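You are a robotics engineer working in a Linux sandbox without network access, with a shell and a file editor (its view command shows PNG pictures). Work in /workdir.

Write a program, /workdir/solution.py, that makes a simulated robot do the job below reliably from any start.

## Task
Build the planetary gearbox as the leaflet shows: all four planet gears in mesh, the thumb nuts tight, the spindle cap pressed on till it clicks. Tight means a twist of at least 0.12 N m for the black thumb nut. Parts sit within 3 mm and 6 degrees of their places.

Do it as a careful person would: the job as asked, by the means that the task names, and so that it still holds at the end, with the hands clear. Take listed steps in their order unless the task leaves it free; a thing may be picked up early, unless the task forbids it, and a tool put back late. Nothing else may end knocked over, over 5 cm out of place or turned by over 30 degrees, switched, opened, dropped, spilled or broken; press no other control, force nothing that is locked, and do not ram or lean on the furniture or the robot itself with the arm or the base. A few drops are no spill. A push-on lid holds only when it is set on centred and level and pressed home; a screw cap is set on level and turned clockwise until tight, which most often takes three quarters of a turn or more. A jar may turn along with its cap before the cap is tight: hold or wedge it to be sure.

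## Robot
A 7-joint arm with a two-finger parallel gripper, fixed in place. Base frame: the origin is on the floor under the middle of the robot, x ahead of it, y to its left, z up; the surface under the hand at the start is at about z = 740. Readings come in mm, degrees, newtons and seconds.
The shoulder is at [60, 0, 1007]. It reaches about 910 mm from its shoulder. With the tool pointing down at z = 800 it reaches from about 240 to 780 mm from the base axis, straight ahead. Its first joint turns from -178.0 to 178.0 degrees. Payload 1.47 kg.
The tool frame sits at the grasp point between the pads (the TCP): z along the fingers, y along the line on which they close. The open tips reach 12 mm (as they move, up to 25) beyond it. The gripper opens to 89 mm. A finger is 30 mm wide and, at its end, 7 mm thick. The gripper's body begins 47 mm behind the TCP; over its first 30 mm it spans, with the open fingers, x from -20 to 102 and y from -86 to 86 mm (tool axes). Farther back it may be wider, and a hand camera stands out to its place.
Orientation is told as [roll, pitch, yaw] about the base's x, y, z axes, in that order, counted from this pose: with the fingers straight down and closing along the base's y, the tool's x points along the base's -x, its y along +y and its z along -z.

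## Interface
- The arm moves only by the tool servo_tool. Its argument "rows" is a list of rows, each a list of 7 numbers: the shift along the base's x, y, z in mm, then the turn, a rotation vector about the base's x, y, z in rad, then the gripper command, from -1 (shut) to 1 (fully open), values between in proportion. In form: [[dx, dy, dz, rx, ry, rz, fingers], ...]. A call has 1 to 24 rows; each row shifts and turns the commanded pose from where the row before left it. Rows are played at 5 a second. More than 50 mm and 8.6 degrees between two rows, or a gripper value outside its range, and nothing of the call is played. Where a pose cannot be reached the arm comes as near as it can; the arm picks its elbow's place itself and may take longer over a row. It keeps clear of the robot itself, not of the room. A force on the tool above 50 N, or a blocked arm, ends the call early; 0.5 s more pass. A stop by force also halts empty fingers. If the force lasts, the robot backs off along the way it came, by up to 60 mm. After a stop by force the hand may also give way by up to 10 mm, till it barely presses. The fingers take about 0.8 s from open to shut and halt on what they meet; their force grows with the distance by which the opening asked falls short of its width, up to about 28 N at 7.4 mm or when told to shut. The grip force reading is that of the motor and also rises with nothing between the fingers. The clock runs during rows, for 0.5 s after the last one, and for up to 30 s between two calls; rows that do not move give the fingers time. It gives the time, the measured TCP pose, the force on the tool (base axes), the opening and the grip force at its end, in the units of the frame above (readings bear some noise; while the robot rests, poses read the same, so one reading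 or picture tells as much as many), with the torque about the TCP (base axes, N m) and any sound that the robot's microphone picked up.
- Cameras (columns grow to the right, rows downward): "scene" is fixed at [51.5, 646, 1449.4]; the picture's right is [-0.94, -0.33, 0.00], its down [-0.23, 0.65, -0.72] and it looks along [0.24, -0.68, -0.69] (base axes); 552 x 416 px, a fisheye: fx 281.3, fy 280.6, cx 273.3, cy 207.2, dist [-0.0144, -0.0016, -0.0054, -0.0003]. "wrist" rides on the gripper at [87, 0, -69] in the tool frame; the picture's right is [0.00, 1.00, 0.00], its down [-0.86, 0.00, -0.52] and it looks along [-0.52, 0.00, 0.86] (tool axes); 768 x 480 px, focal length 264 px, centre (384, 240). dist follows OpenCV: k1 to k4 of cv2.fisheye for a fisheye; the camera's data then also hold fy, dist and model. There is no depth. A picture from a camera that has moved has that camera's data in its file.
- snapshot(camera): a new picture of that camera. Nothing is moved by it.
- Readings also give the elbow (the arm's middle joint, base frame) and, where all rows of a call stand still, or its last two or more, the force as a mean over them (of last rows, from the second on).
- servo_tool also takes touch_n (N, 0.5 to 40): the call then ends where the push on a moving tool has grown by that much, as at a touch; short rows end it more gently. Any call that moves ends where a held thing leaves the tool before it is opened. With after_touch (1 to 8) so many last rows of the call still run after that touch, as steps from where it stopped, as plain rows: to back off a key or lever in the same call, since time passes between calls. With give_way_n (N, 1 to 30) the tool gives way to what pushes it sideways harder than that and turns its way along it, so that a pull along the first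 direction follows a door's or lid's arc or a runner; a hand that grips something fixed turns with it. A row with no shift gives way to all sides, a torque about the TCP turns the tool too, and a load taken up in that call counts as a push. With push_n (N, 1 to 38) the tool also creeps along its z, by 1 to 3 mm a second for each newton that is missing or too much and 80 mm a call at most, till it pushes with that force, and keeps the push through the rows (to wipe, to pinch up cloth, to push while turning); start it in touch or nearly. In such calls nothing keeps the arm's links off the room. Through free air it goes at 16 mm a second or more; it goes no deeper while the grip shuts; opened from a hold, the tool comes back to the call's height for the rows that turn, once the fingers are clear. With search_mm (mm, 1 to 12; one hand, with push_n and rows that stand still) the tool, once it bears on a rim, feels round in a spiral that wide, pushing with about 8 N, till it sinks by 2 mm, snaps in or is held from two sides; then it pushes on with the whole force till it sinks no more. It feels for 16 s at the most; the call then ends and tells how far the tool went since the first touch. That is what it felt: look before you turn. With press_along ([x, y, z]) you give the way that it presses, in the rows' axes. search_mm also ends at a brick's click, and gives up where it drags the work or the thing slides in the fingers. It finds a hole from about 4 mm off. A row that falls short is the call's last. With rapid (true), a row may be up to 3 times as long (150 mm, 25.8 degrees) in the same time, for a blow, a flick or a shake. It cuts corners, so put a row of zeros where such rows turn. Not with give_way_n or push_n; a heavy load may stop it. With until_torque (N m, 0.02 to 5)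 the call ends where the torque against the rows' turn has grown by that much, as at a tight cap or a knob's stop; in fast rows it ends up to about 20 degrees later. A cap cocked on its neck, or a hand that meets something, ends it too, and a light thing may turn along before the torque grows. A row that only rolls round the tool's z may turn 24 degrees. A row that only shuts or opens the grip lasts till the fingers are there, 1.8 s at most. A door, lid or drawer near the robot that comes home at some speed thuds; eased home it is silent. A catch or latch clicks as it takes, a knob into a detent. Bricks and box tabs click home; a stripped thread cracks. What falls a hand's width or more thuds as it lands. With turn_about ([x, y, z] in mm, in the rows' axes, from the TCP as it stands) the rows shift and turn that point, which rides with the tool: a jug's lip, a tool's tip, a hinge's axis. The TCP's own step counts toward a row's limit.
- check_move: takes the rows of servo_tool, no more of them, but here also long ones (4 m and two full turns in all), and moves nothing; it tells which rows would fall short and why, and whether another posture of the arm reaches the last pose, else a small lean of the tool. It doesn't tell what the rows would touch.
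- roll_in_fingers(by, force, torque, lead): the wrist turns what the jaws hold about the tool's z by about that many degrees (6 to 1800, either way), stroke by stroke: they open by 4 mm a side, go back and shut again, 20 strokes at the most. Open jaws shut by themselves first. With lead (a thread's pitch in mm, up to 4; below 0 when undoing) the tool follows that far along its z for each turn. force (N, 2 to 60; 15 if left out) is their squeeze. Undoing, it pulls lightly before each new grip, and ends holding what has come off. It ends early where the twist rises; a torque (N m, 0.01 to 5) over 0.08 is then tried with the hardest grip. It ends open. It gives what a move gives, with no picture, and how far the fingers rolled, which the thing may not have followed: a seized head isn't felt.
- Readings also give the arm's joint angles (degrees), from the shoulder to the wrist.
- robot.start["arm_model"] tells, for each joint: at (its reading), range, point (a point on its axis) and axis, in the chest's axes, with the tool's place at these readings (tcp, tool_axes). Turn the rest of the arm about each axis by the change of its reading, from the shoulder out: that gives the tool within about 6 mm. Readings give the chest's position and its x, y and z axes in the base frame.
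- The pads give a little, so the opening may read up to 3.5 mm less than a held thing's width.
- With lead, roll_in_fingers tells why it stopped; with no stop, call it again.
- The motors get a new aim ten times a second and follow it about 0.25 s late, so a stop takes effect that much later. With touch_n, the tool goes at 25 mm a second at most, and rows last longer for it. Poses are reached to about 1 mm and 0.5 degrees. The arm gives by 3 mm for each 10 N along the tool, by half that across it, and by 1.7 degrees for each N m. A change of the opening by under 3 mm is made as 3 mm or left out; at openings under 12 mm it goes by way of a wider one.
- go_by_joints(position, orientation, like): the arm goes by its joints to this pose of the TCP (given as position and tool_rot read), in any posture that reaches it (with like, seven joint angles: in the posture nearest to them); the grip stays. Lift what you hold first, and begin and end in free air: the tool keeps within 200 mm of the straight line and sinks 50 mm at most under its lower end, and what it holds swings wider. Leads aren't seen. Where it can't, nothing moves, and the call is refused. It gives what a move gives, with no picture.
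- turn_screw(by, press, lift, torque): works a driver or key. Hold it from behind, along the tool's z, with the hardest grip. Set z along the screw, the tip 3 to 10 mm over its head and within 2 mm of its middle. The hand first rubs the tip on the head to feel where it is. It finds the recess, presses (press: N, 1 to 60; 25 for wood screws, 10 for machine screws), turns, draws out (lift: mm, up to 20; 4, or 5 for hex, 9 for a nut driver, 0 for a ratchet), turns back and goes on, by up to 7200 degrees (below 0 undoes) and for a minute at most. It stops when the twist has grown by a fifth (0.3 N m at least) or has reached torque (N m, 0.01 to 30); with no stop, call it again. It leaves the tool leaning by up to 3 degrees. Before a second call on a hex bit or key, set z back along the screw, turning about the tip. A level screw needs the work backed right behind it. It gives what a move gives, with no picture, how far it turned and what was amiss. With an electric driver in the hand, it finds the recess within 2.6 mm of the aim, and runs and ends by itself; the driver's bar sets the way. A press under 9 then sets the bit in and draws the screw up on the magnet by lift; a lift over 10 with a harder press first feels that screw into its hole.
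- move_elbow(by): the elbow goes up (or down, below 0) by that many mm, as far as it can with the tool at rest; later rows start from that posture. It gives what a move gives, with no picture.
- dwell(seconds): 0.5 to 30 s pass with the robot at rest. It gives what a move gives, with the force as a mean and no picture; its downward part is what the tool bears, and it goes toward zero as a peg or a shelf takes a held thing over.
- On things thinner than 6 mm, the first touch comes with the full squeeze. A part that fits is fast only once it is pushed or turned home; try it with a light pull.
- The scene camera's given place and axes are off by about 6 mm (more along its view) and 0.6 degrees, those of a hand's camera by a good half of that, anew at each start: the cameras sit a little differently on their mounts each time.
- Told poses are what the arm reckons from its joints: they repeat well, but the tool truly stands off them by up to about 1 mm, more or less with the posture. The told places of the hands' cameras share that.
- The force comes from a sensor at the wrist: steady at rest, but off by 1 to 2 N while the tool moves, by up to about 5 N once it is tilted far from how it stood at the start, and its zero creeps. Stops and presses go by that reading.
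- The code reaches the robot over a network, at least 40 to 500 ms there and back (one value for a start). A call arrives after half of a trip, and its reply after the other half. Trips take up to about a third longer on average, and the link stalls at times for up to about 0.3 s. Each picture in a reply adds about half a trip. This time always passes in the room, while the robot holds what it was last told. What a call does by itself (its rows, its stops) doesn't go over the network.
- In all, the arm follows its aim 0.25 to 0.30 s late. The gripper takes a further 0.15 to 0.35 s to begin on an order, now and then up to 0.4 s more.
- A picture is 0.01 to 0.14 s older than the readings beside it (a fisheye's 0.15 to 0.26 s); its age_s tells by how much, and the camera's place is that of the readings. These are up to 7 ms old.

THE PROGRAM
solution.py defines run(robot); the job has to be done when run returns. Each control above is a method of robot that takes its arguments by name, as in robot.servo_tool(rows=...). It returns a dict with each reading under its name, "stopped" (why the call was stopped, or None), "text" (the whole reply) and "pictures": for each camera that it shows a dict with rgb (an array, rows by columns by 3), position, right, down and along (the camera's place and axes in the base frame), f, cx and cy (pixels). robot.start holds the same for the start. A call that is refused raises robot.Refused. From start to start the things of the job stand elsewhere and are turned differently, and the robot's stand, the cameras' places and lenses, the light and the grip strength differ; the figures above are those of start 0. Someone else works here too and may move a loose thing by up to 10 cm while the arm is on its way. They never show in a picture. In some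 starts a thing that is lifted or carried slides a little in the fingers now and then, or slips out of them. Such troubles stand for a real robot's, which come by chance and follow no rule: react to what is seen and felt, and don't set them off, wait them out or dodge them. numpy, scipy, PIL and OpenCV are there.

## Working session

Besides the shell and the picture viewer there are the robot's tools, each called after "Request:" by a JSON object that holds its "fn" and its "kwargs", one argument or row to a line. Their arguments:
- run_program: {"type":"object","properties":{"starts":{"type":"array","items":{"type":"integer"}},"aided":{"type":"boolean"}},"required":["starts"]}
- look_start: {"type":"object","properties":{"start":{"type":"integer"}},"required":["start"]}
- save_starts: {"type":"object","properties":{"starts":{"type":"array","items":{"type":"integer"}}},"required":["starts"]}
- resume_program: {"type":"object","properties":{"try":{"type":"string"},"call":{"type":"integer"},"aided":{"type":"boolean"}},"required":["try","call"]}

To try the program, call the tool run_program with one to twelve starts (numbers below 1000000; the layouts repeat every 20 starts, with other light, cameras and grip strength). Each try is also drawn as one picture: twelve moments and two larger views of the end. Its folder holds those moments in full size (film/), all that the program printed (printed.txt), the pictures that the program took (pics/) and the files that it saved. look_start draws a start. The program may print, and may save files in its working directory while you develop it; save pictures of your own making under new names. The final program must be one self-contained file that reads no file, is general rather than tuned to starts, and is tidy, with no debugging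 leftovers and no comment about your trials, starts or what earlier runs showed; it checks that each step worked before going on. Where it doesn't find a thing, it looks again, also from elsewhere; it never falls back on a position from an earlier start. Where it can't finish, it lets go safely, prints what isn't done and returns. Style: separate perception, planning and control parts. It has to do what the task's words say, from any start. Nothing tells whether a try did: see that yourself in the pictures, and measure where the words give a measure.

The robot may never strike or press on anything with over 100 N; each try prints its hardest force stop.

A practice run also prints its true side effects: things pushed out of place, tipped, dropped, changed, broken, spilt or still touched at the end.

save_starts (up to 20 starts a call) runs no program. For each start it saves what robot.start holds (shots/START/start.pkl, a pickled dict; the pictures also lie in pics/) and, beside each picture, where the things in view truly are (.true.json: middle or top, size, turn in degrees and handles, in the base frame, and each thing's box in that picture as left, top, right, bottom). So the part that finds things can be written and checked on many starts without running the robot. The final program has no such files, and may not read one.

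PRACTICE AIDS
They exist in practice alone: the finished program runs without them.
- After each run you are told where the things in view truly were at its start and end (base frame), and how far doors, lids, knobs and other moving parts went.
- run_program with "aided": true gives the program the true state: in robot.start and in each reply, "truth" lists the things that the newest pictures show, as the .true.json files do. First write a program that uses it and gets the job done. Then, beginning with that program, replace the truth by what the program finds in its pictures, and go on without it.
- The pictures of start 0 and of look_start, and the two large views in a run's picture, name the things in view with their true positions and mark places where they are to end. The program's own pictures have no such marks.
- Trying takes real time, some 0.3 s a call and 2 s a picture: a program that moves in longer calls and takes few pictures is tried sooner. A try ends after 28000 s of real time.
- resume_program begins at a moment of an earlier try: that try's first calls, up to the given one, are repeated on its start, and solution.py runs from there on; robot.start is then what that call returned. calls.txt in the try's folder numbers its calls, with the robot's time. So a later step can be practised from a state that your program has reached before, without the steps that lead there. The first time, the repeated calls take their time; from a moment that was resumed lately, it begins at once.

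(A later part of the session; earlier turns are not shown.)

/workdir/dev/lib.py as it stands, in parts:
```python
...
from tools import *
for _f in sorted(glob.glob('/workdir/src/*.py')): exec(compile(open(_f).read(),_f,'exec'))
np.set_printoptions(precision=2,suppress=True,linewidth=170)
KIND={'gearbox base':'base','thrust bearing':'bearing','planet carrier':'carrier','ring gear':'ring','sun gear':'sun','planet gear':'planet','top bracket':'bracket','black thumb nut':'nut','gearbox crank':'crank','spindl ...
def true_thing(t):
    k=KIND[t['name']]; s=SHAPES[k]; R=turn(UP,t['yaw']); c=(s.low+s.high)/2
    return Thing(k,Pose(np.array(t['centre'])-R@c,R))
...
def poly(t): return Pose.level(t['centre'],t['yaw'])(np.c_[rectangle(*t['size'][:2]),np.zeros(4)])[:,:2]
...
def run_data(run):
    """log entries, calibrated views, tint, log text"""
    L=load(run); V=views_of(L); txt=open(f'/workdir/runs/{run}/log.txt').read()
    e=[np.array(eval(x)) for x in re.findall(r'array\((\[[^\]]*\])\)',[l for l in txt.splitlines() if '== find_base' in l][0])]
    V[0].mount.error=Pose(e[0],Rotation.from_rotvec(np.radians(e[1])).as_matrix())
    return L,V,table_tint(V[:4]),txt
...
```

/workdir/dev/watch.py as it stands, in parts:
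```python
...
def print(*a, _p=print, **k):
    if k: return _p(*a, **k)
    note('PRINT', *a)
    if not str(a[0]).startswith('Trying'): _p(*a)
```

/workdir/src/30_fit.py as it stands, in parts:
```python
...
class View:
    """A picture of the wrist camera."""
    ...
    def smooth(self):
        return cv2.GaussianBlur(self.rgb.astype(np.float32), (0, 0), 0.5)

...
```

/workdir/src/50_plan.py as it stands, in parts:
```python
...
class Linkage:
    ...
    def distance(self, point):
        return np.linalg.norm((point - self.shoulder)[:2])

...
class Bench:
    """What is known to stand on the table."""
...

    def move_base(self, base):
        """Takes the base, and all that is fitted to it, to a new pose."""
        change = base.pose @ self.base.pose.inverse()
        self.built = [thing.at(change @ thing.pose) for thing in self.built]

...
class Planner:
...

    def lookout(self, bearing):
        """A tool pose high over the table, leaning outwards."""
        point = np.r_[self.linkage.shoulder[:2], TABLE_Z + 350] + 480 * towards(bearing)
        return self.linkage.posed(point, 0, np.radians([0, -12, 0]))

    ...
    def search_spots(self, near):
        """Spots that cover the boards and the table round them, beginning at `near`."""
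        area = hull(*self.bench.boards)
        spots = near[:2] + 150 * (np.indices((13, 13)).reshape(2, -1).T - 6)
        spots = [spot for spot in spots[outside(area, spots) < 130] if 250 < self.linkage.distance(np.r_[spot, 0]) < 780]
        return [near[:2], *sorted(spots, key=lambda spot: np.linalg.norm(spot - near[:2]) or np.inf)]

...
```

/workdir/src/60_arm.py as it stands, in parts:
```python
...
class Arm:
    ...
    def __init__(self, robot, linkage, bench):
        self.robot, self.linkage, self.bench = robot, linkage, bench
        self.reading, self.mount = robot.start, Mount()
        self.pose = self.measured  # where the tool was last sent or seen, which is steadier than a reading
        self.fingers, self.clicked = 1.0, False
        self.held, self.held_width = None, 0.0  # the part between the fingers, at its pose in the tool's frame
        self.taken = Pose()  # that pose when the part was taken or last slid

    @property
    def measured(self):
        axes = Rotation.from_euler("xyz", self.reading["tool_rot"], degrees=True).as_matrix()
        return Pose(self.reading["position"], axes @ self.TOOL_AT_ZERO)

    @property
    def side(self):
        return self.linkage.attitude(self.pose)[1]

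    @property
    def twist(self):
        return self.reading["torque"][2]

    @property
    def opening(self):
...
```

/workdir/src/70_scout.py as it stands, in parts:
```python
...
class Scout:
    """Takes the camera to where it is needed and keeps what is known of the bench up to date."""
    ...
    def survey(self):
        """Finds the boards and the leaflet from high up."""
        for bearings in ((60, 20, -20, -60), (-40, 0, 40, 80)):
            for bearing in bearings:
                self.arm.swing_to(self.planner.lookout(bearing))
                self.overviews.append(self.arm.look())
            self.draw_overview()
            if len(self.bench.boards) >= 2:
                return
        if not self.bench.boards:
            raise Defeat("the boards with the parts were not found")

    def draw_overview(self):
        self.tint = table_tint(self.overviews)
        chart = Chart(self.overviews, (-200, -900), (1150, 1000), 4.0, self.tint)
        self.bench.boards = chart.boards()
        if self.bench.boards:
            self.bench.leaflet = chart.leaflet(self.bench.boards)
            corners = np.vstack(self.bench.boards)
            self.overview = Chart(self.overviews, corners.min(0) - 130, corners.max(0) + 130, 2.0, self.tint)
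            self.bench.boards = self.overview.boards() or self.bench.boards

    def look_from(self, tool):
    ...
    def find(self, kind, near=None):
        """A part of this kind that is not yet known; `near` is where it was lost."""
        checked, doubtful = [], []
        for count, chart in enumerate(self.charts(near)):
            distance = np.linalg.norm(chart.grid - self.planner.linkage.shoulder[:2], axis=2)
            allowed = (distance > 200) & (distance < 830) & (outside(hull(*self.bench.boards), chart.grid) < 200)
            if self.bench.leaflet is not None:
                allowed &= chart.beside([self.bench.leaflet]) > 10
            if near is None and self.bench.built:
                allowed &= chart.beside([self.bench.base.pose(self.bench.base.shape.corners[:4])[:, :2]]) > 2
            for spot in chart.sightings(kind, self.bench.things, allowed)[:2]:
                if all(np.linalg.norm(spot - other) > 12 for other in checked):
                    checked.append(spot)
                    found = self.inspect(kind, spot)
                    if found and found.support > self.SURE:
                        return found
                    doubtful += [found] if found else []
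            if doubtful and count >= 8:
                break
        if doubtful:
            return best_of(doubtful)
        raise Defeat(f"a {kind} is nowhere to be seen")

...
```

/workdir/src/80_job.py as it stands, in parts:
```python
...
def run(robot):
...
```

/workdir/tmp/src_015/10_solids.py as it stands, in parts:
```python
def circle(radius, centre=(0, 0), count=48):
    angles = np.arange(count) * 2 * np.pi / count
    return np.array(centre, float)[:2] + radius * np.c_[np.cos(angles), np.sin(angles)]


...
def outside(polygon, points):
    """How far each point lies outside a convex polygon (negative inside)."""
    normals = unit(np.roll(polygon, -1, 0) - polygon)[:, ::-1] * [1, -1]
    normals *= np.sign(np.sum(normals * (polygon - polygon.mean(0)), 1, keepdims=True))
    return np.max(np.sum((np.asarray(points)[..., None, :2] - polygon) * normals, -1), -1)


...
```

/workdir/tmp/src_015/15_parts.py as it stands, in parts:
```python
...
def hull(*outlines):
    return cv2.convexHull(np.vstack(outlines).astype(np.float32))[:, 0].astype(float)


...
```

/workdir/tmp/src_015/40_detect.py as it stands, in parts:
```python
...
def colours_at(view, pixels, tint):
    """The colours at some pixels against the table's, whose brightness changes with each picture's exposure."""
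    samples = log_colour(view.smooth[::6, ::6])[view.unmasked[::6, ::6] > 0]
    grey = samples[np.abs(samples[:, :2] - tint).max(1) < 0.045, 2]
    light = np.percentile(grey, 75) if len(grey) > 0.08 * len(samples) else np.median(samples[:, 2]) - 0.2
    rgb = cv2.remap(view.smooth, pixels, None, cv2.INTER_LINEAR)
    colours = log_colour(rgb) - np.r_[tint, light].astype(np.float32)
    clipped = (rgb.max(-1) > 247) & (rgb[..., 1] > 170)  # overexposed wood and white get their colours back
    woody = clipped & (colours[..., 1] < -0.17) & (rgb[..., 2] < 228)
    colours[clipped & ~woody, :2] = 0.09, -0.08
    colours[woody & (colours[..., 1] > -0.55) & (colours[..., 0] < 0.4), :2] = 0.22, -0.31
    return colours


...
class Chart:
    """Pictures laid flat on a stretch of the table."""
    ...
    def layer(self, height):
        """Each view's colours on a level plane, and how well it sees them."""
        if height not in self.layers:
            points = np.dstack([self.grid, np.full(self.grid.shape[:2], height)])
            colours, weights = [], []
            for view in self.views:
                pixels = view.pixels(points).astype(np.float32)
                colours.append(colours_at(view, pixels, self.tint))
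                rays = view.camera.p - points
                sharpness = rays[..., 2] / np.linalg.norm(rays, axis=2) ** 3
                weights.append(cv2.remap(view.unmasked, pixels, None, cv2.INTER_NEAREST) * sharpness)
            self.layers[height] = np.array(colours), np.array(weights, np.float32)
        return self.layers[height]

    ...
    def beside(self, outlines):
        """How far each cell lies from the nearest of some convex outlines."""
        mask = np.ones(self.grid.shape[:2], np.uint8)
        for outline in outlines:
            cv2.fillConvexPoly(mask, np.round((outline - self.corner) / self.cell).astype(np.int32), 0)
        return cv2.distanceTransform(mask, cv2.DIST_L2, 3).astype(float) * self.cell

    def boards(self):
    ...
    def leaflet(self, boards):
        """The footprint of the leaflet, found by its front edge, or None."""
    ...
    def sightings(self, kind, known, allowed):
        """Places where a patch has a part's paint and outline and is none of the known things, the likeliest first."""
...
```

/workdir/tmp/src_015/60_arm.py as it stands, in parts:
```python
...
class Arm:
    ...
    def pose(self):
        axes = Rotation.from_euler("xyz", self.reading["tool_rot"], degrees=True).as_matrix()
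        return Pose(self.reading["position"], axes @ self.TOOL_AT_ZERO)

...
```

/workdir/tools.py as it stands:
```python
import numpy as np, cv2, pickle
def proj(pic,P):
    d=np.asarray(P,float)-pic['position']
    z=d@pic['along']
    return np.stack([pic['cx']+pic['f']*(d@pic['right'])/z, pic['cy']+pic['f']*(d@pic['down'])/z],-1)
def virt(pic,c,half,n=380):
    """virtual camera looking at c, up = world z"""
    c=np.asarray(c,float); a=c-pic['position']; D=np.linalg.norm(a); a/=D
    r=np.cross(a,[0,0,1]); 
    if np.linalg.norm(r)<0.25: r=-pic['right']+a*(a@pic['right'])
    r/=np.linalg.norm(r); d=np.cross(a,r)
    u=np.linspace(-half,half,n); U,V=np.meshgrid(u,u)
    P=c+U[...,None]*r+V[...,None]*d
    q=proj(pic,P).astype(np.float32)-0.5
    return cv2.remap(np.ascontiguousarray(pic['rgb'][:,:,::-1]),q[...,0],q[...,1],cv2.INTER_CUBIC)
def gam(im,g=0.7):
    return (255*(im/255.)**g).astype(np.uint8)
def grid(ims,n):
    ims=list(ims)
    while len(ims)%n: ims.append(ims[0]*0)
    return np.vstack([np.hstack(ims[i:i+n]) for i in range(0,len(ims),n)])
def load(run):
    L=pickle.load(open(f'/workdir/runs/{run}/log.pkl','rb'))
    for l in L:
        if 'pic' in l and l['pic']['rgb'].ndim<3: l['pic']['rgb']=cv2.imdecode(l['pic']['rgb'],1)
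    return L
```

```bash
cd /workdir && cat > tmp/ed.py <<'E'
def sub(path, old, new):
    s=open(path).read(); assert s.count(old)==1,(path,old,s.count(old)); open(path,'w').write(s.replace(old,new))
def between(path, a, b, new):
    s=open(path).read(); i=s.index(a); j=s.index(b,i) if b else len(s); open(path,'w').write(s[:i]+new+s[j:])
D,P,A,S,J=['/workdir/src/'+n+'.py' for n in ('40_detect','50_plan','60_arm','70_scout','80_job')]
E
python - <<'E'
exec(open('tmp/ed.py').read())
sub(D,'''    woody = clipped & (colours[..., 1] < -0.17) & (rgb[..., 2] < 228)
''','''    woody = clipped & (colours[..., 1] < np.interp(rgb[..., 1], (242, 253), (-0.17, -0.09))) & (rgb[..., 2] < 238)
''')
sub(D,'''                weights.append(cv2.remap(view.unmasked, pixels, None, cv2.INTER_NEAREST) * sharpness)
''','''                exposed = np.where(view.smooth[..., 2] > 235, 0.2, 1).astype(np.float32)
                weights.append(cv2.remap(view.unmasked * exposed, pixels, None, cv2.INTER_NEAREST) * sharpness)
''')
sub(P,'''    def move_base(self, base):
''','''    @property
    def area(self):
        """An outline round the boards, with room for the second one if only one was found."""
        return hull(*self.boards) if len(self.boards) > 1 else circle(480, self.boards[0].mean(0))

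    def move_base(self, base):
''')
sub(P,'''        area = hull(*self.bench.boards)
''','')
sub(P,'''spots[outside(area, spots) < 130] if 250 < self.linkage.distance(np.r_[spot, 0]) < 780]''','''spots[outside(self.bench.area, spots) < 130]
                 if 250 < self.linkage.distance(np.r_[spot, 0]) < 780]''')
sub(P,'''    def lookout(self, bearing):
        """A tool pose high over the table, leaning outwards."""''','''    def lookout(self, bearing, lean):
        """A tool pose high over the table, leaning outwards."""''')
sub(P,'np.radians([0, -12, 0])','np.radians([0, -lean, 0])')
sub(S,'''        for bearings in ((60, 20, -20, -60), (-40, 0, 40, 80)):
''','''        for bearings, lean in (((60, 20, -20, -60), 12), ((-40, 0, 40, 80), 32)):
''')
sub(S,'self.planner.lookout(bearing))','self.planner.lookout(bearing, lean))')
sub(S,'''            corners = np.vstack(self.bench.boards)
            self.overview = Chart(self.overviews, corners.min(0) - 130, corners.max(0) + 130, 2.0, self.tint)
            self.bench.boards = self.overview.boards() or self.bench.boards
''','''            area = self.bench.area
            self.overview = Chart(self.overviews, area.min(0) - 130, area.max(0) + 130, 2.0, self.tint)
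            self.bench.boards = max(self.overview.boards(), self.bench.boards, key=len)
''')
sub(S,'outside(hull(*self.bench.boards), chart.grid) < 200','outside(self.bench.area, chart.grid) < 200')
E
cat > tmp/t24.py <<'E'
exec(open('/workdir/dev/lib.py').read())
from multiprocessing import Pool
def gain(v,g,cast):
    pic=dict(rgb=np.clip(v.rgb.astype(np.float32)*g*np.array(cast),0,255).astype(np.uint8),f=v.focal,cx=v.centre[0]+.5,cy=v.centre[1]+.5,position=v.told.p,right=v.told.R[:,0],down=v.told.R[:,1],along=v.told.R[:,2])
    return View(pic,v.mount,v.opening)
def one(run):
    L,V,tint,txt=run_data(run); th={}
    for l in L[:4]:
        for t in l['truth']: th[(t['name'],tuple(t['centre']))]=t
    T=list(th.values()); out=[]
    for g in GAINS:
        b=Bench(); sc=Scout(None,None,b); sc.overviews=[gain(v,g,(1,1,1)) for v in V[:4]]; sc.draw_overview()
        lf=[poly(t) for t in T if 'leaf' in t['name']][0]
        r=f"b{len(b.boards)}"+('' if b.leaflet is not None and np.linalg.norm(b.leaflet.mean(0)-lf.mean(0))<25 else ' L?' if b.leaflet is None else f' L{np.linalg.norm(b.leaflet.mean(0)-lf.mean(0)):.0f}')
        if b.boards:
            for k in ('base','bracket','crank','cap','nut','carrier','ring','sun','planet','bearing'):
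                tt=np.array([true_thing(t).pose.p[:2] for t in T if KIND.get(t['name'])==k])
                al=(outside(b.area,sc.overview.grid)<200)
                if b.leaflet is not None: al&=sc.overview.beside([b.leaflet])>10
                if k!='base': al&=sc.overview.beside([poly([t for t in T if KIND.get(t['name'])=='base'][0])])>2
                known=[true_thing(t) for t in T if KIND.get(t['name']) in {'carrier':['bracket'],'bearing':['crank'],'nut':['crank']}.get(k,[])]
                sp=sc.overview.sightings(k,known,al)[:len(tt)+1]
                miss=sum(len(sp)==0 or np.linalg.norm(sp-p,axis=1).min()>25 for p in tt)
                if miss: r+=f' {k[:3]}{miss}'
        out.append(r)
    return f"{run[-2:]} "+' | '.join(out)
GAINS=[float(x) for x in sys.argv[1].split(',')]
runs=[d[5:] for r in sys.argv[2:] for d in sorted(glob.glob(f'runs/{r}_*'))]
with Pool(4) as p:
    for r in p.map(one,runs): print(r)
E
nproc; time python tmp/t24.py 0.65,1,1.15,1.3 015 016 017
```

```text
2multiprocessing.pool.RemoteTraceback: 
"""
Traceback (most recent call last):
  File "/workdir/tmp/t24.py", line 13, in one
    lf=[poly(t) for t in T if 'leaf' in t['name']][0]
       ~~~~~~~~~~~~~~~~~~~~~~~~~~~~~~~~~~~~~~~~~~~^^^
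IndexError: list index out of range
"""

The above exception was the direct cause of the following exception:

Traceback (most recent call last):
  File "/workdir/tmp/t24.py", line 30, in <module>
    for r in p.map(one,runs): print(r)
             ~~~~~^^^^^^^^^^
IndexError: list index out of range

real	0m47.837s
user	1m26.143s
sys	0m3.615s
```

```bash
cd /workdir; ls; wc -l src/*.py
```

```text
build.py
dev
pics
runs
shots
solution.py
src
start0
tmp
tools.py
  112 src/00_head.py
  181 src/10_solids.py
   40 src/15_parts.py
   72 src/20_things.py
  161 src/30_fit.py
  187 src/40_detect.py
  114 src/45_locate.py
  408 src/50_plan.py
  152 src/60_arm.py
  162 src/70_scout.py
  388 src/80_job.py
 1977 total
```

```bash
cd /workdir; cat src/00_head.py src/10_solids.py src/15_parts.py src/20_things.py
```

```text
"""Builds the planetary gearbox of the leaflet with one arm and its wrist camera.

The file has five parts: geometry and models of the parts, perception, planning,
control of the arm, and the job itself.  Lengths are in mm, angles in degrees.
"""
from functools import cached_property, reduce
from itertools import product

import cv2
import numpy as np
from scipy import ndimage
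from scipy.spatial.transform import Rotation

cv2.setNumThreads(1)

UP = np.array([0.0, 0.0, 1.0])
TABLE_Z = 740.0
BOARD_Z = TABLE_Z + 9.0


# =============================================================================
# Geometry
# =============================================================================

def unit(v):
    v = np.asarray(v, float)
    return v / np.maximum(np.linalg.norm(v, axis=-1, keepdims=True), 1e-9)


def wrap(angle, period=360.0):
    return (angle + period / 2) % period - period / 2


def heading(v):
    return np.degrees(np.arctan2(v[1], v[0]))


def towards(angle):
    """The level unit vector with this heading."""
    return np.array([np.cos(np.radians(angle)), np.sin(np.radians(angle)), 0.0])


def turn(axis, angle):
    return Rotation.from_rotvec(unit(axis) * np.radians(angle)).as_matrix()


def turn_vector(matrix):
    return Rotation.from_matrix(matrix).as_rotvec()


def angle_between(a, b):
    return np.degrees(np.arccos(np.clip(unit(a) @ unit(b), -1, 1)))


def swing(a, b):
    """The smallest rotation that takes direction a to direction b."""
    axis = np.cross(a, b)
    if np.linalg.norm(axis) < 1e-9:
        axis = np.cross(a, [0.6, 0.8, 0.0] if abs(a[2]) > 0.5 else UP)
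    return turn(axis, angle_between(a, b))


class Pose:
    """A rigid transform: rotation R, then shift p."""

    def __init__(self, p=(0, 0, 0), R=None):
        self.p = np.array(p, float)
        self.R = np.eye(3) if R is None else np.array(R, float)

    @staticmethod
    def level(p, yaw=0.0):
        return Pose(p, turn(UP, yaw))

    def __matmul__(self, other):
        return Pose(self.R @ other.p + self.p, self.R @ other.R)

    def __call__(self, points):
        return np.asarray(points, float) @ self.R.T + self.p

    def inverse(self):
        return Pose(-self.R.T @ self.p, self.R.T)

    def shifted(self, shift):
        return Pose(self.p + shift, self.R)

    def turned(self, rotation, about=None):
        about = self.p if about is None else about
        return Pose(about + rotation @ (self.p - about), rotation @ self.R)

    def nudged(self, step):
        """This pose after a step of three shifts and a rotation vector."""
        return Pose(self.p + step[:3], Rotation.from_rotvec(step[3:]).as_matrix() @ self.R)

    def step_to(self, other):
        return np.r_[other.p - self.p, turn_vector(other.R @ self.R.T)]

    def gap_to(self, other):
        step = self.step_to(other)
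        return np.linalg.norm(step[:3]), np.degrees(np.linalg.norm(step[3:]))

    @property
    def axis(self):
        return self.R[:, 2]

    @property
    def tilt(self):
        return angle_between(self.axis, UP)

    @property
    def yaw(self):
        return heading((swing(self.axis, UP) @ self.R)[:, 0])


def circle(radius, centre=(0, 0), count=48):
    angles = np.arange(count) * 2 * np.pi / count
    return np.array(centre, float)[:2] + radius * np.c_[np.cos(angles), np.sin(angles)]


def rectangle(width, depth):
    return np.array([[1, -1], [1, 1], [-1, 1], [-1, -1]]) * [width / 2, depth / 2]


def toothed(count, flank, phase=0.0):
    """Outline with `count` teeth; `flank` lists (radius, half width) from root to tip."""
    radii, halves = np.array(flank, float).T
    offsets = np.arcsin(halves / radii)
    angles = np.radians(phase + np.arange(count) * 360 / count)[:, None] + np.r_[-offsets, offsets[::-1]]
    radii = np.r_[radii, radii[::-1]]
    return np.stack([radii * np.cos(angles), radii * np.sin(angles)], -1).reshape(-1, 2)


def outside(polygon, points):
    """How far each point lies outside a convex polygon (negative inside)."""
    normals = unit(np.roll(polygon, -1, 0) - polygon)[:, ::-1] * [1, -1]
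    normals *= np.sign(np.sum(normals * (polygon - polygon.mean(0)), 1, keepdims=True))
    return np.max(np.sum((np.asarray(points)[..., None, :2] - polygon) * normals, -1), -1)


def outline_depth(outline, points):
    """How far each 2D point lies inside a polygon (negative outside)."""
    low = outline.min(0) - 3
    size = np.ceil((outline.max(0) + 3 - low) * 8).astype(int)
    mask = np.zeros(size[::-1], np.uint8)
    cv2.fillPoly(mask, [np.round((outline - low) * 8 * 16).astype(np.int32)], 1, shift=4)
    depth = (cv2.distanceTransform(mask, cv2.DIST_L2, 5) - cv2.distanceTransform(1 - mask, cv2.DIST_L2, 5)) / 8
    cells = (points - low) * 8
    return ndimage.map_coordinates(depth, [cells[:, 1], cells[:, 0]], order=1, mode="nearest") - 0.06


def outline_edges(outline, z, spacing):
    """Evenly spread points and tangents along a closed outline at height z."""
    sides = np.roll(outline, -1, 0) - outline
    ends = np.cumsum(np.linalg.norm(sides, axis=1))
    count = max(12, int(ends[-1] / spacing))
    along = (np.arange(count) + 0.5) * ends[-1] / count
    side = np.searchsorted(ends, along)
    tangents = unit(sides[side])
    points = outline[side] + sides[side] - tangents * (ends[side] - along)[:, None]
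    return np.c_[points, np.full(count, z)], np.c_[tangents, np.zeros(count)]


class Prism:
    """A polygon drawn out along z; only a ribbed one shows more than its upper rim clearly."""

    def __init__(self, outline, z0, z1, ribbed=True):
        self.outline, self.z0, self.z1, self.ribbed = np.array(outline, float), z0, z1, ribbed
        self.corners = np.vstack([np.c_[self.outline, np.full(len(self.outline), z)] for z in (z0, z1)])

    def depth(self, xy, z):
        return np.minimum(outline_depth(self.outline, xy)[:, None], np.minimum(z - self.z0, self.z1 - z))

    def edges(self, spacing):
        found = [outline_edges(self.outline, z, spacing) for z in (self.z0, self.z1)]
        if not self.ribbed:
            return found[1:]
        sides = unit(np.roll(self.outline, -1, 0) - self.outline)
        sharp = self.outline[np.sum(sides * np.roll(sides, 1, 0), 1) < 0.7]
        heights = np.arange(self.z0 + spacing, self.z1 - spacing / 2, 2 * spacing)
        points = np.array([[*corner, z] for corner in sharp for z in heights]).reshape(-1, 3)
        return found + [(points, np.tile(UP, (len(points), 1)))]

    def limbs(self, eye, spacing):
        return []


class Round:
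    """A body of revolution; `profile` lists (radius, z) from bottom to top."""

    def __init__(self, profile, centre=(0, 0)):
        self.radii, self.heights = np.array(profile, float).T
        self.centre = np.array(centre, float)[:2]
        self.corners = np.vstack([np.c_[circle(r, self.centre, 24), np.full(24, z)] for r, z in profile])

    def depth(self, xy, z):
        radial = np.interp(z, self.heights, self.radii) - np.linalg.norm(xy - self.centre, axis=1)[:, None]
        return np.minimum(radial, np.minimum(z - self.heights[0], self.heights[-1] - z))

    def edges(self, spacing):
        return [outline_edges(circle(r, self.centre, 96), z, spacing) for r, z in zip(self.radii, self.heights)]

    def limbs(self, eye, spacing):
        """The lines along which the straight wall turns away from an eye."""
        offset = eye[:2] - self.centre
        found = []
        for r, r1, z0, z1 in zip(self.radii, self.radii[1:], self.heights, self.heights[1:]):
            if r == r1 and np.linalg.norm(offset) > 1.5 * r:
                half = np.degrees(np.arccos(r / np.linalg.norm(offset)))
                points = np.array([[*(self.centre + r * towards(heading(offset) + side)[:2]), z]
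                                   for side in (-half, half) for z in np.arange(z0 + spacing / 2, z1, spacing)])
                found.append((points.reshape(-1, 3), np.tile(UP, (len(points), 1))))
        return found


def rod(radius, z0, z1, centre=(0, 0), tip=None):
    """A cylinder; tip = (radius, length) tapers its upper end."""
    top = [(radius, z1)] if tip is None else [(radius, z1 - tip[1]), (tip[0], z1)]
    return Round([(radius, z0)] + top, centre)


class Shape:
    """Solids less holes, with the edges that a camera can see on them; marks add edges of colour."""

    CELL = 0.5

    def __init__(self, solids, holes=(), spacing=1.0, marks=()):
        self.solids, self.holes, self.spacing, self.marks = list(solids), list(holes), spacing, list(marks)
        self.corners = np.vstack([solid.corners for solid in self.solids])
        self.low, self.high = self.corners.min(0), self.corners.max(0)
        self.height = self.high[2]
        self.radius = np.linalg.norm(self.corners[:, :2], axis=1).max()

    @cached_property
    def depths(self):
        """Depth under the surface on a grid, in tenths of a mm."""
        x, y, z = (np.arange(a - 1, b + 1.4, self.CELL, dtype=np.float32) for a, b in zip(self.low, self.high))
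        grid = np.full((len(x), len(y), len(z)), -20, np.int8)
        for sign, pieces in ((1, self.solids), (-1, self.holes)):
            for piece in pieces:
                low, high = piece.corners.min(0) - 1.5, piece.corners.max(0) + 1.5
                box = tuple(slice(*np.searchsorted(v, [a, b])) for v, a, b in zip((x, y, z), low, high))
                xy = np.stack(np.meshgrid(x[box[0]], y[box[1]], indexing="ij"), -1)
                depth = piece.depth(xy.reshape(-1, 2), z[box[2]] if sign > 0 else piece.corners[:, 2].mean(keepdims=True))
                depth = np.clip(depth * 10, -20, 20).round().astype(np.int8)
                depth = depth.reshape(*xy.shape[:2], -1)
                grid[box] = np.maximum(grid[box], depth) if sign > 0 else np.minimum(grid[box], -depth)
        return grid

    @cached_property
    def skin(self):
        """Points spread over the surface, about 2.5 mm apart."""
        points = np.argwhere((self.depths >= -1) & (self.depths <= 4)) * self.CELL + self.low - 1
        points = points[np.argsort(-np.linalg.norm(points - [0, 0, self.height / 2], axis=1))]
        return points[np.unique((points // 2.5).astype(int) @ [1, 1000, 1000000], return_index=True)[1]]

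    def depth_at(self, points):
        cells = (points.reshape(-1, 3) - (self.low - 1)) / self.CELL
        depth = ndimage.map_coordinates(self.depths, cells.T, np.float32, order=1, cval=-20)
        return depth.reshape(points.shape[:-1]) / 10

    @cached_property
    def creases(self):
        """Points and tangents of the sharp edges, without those buried in a solid or in a flat face."""
        found = [edge for piece in self.solids + self.holes for edge in piece.edges(self.spacing)]
        points, tangents = (np.vstack(column) for column in zip(*found))
        across = unit(np.cross(tangents, UP) + np.cross(tangents, [1e-3, 0, 0]))
        ring = circle(0.9, count=24)
        probes = (points[:, None] + ring[:, :1] * across[:, None] + ring[:, 1:] * np.cross(tangents, across)[:, None])
        filled = (self.depth_at(probes) > -0.02).mean(1)
        keep = (np.abs(self.depth_at(points)) < 0.35) & (filled > 0.04) & (filled < 0.9) & (np.abs(filled - 0.52) > 0.06)
        marked = [edge for mark in self.marks for edge in mark.edges(self.spacing)]
        return tuple(np.vstack(column) for column in zip((points[keep], tangents[keep]), *marked))

    def edges(self, eye):
        limbs = [limb for solid in self.solids for limb in solid.limbs(eye, self.spacing)]
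        return (np.vstack(column) for column in zip(self.creases, *limbs))

    def hides(self, points, eye, margin=0.2):
        """Whether the way from each point to the eye leads through this shape."""
        rays = unit(eye - points)
        with np.errstate(divide="ignore", invalid="ignore"):
            bounds = np.stack([(self.low - margin - points) / rays, (self.high + margin - points) / rays])
        near = np.maximum(np.nanmax(bounds.min(0), 1), 0)
        far = np.nanmin(bounds.max(0), 1)
        hidden = np.zeros(len(points), bool)
        crossing = np.flatnonzero(far > near)
        if len(crossing):
            lengths = (far - near)[crossing]
            steps = near[crossing, None] + lengths[:, None] * np.linspace(0, 1, int(lengths.max() / 0.8) + 2)
            cells = (points[crossing, None] + steps[..., None] * rays[crossing, None] - (self.low - 1)) / self.CELL
            cells = np.clip(cells + 0.5, 0, np.array(self.depths.shape) - 1).astype(np.intp)
            hidden[crossing] = (self.depths[cells[..., 0], cells[..., 1], cells[..., 2]] > 10 * margin).any(1)
        return hidden


# =============================================================================
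# The parts, each with its origin in the middle of its underside
# =============================================================================

LEAFLET_WIDTH, LEAFLET_DEPTH, LEAFLET_HEIGHT = 420.0, 193.0, 265.0
STUDS = [54.5 * towards(a) for a in (90, 210, 330)]
PINS = [24.0 * towards(a) for a in (0, 90, 180, 270)]
GEAR = toothed(12, [(9.6, 1.35), (11.3, 1.5), (12.7, 1.15), (14.0, 0.4)])
RING_BORE = toothed(36, [(34.9, 2.6), (36.7, 1.55), (38.7, 0.65)], phase=5)


def bracket_arm(stud):
    along, across = unit(stud[:2]), unit([-stud[1], stud[0]])
    end = [stud[:2] + 9.6 * (np.sin(a) * along - np.cos(a) * across) for a in np.linspace(0, np.pi, 13)]
    return np.array([-9.6 * across, *end, 9.6 * across])


def hull(*outlines):
    return cv2.convexHull(np.vstack(outlines).astype(np.float32))[:, 0].astype(float)


SHAPES = {
    "base": Shape([Prism(rectangle(132, 132), 0, 9), rod(4, 8, 76, tip=(2.8, 2.5))]
                  + [rod(2.9, 8, 62.4, stud, tip=(2.05, 2)) for stud in STUDS], spacing=2.0),
    "bearing": Shape([rod(10.8, 0, 7)], [rod(4.1, 0, 7)], spacing=0.8, marks=[rod(6.3, 0, 7), rod(9, 0, 7)]),
    "carrier": Shape([rod(30, 0, 6)] + [rod(3, 5, 24.2, pin, tip=(1.9, 2.2)) for pin in PINS], [rod(4.2, 0, 6)]),
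    "ring": Shape([rod(46.5, 0, 26.8)] + [rod(8.5, 0, 38.6, stud) for stud in STUDS],
                  [Prism(RING_BORE, 0, 26.8, ribbed=False)] + [rod(3.3, 0, 38.6, stud) for stud in STUDS], spacing=1.5),
    "sun": Shape([Prism(GEAR, 0, 14), rod(9, 13, 33.8), Prism(circle(8.35, count=6), 33, 42)], [rod(4.4, 0, 42)],
                 spacing=0.8),
    "planet": Shape([Prism(GEAR, 0, 13.7), rod(6.9, 13, 22.7)], [rod(3.2, 0, 22.7)], spacing=0.8),
    "bracket": Shape([rod(17, 0, 7.5)] + [Prism(bracket_arm(stud), 0, 7.5) for stud in STUDS],
                     [rod(9.7, 0, 7.5)] + [rod(3.6, 0, 7.5, stud) for stud in STUDS], spacing=1.5),
    "nut": Shape([rod(6.5, 0, 6), rod(12.15, 5.5, 14)], [rod(3.35, 0, 14)], spacing=0.8),
    "crank": Shape([Prism(hull(circle(13), circle(8, (30, 0))), 0, 8), rod(7.5, 7, 32, (30, 0), tip=(6, 2))],
                   [Prism(circle(8.9, count=6), 0, 8)]),
    "cap": Shape([rod(8.95, 0, 15, tip=(7.1, 2.3))], [rod(4, 0, 9)], spacing=0.8),
}



PERIOD = {"base": 360, "carrier": 90, "ring": 120, "sun": 60, "planet": 30, "bracket": 120, "crank": 360,
          "bearing": 0, "nut": 0, "cap": 0}  # the turn after which a part looks the same; 0 if it is round


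class Thing:
    """A part at a pose, with how well the pictures bore that pose out (0 to 1)."""

    def __init__(self, kind, pose, support=0.0):
        self.kind, self.shape, self.pose, self.support = kind, SHAPES[kind], pose, support

    def at(self, pose):
        return Thing(self.kind, pose, self.support)

    @property
    def middle(self):
        return self.pose([0, 0, self.shape.height / 2])

    @property
    def foot(self):
        return self.pose(self.shape.corners)[:, 2].min()

    @cached_property
    def skin(self):
        return self.pose(self.shape.skin)

    def hides(self, points, eye):
        local = self.pose.inverse()
        return self.shape.hides(local(points), local(eye))


# =============================================================================
# The hand, as boxes (low corner, high corner) in the tool's frame
# =============================================================================

FULL_OPENING = 89.0
PALM = np.array([[(-20, -56, -80), (20, 56, -47)], [(-38, -55, -150), (38, 55, -77)],
                 [(-62, -25, -130), (0, 25, -85)], [(-48, -48, -270), (48, 48, -150)]], float)
CAMERA_HOUSING = np.array([[(62, -35, -100), (105, 35, -56)], [(0, -25, -150), (80, 25, -82)]], float)
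FINGER = np.array([[(-15, 0, -40), (15, 7, 0)], [(-10, 0, -40), (10, 15, -17)],
                   [(-15, 2, -50), (15, 29, -40)], [(-18, 2, -95), (18, 42, -50)]], float)
BOX_CORNERS = np.array([[x, y, z] for x in (0, 1) for y in (0, 1) for z in (0, 1)])


def tip_depth(opening):
    """How far the fingertips reach beyond the TCP; they swing on links of 55 mm."""
    return np.sqrt(55.0 ** 2 - (opening / 2 - 8.94) ** 2) - 29.84


def finger_boxes(opening):
    left = FINGER + [0, opening / 2, tip_depth(opening)]
    return np.vstack([left, np.sort(left * [1, -1, 1], axis=1)])


def hand_boxes(opening):
    return np.vstack([finger_boxes(opening), PALM, CAMERA_HOUSING])


def box_corners(boxes):
    return boxes[:, :1] + BOX_CORNERS * (boxes[:, 1:] - boxes[:, :1])


def box_distance(boxes, points):
    """The distance from each point to the nearest box (negative inside)."""
    beyond = np.abs(points[:, None] - boxes.mean(1)) - (boxes[:, 1] - boxes[:, 0]) / 2
    return (np.linalg.norm(np.maximum(beyond, 0), axis=2) + np.minimum(beyond.max(2), 0)).min(1)


def tool_down(camera_heading):
    """The tool's axes when it points straight down with its camera on that side."""
    return np.c_[towards(camera_heading), towards(camera_heading - 90), -UP]
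```

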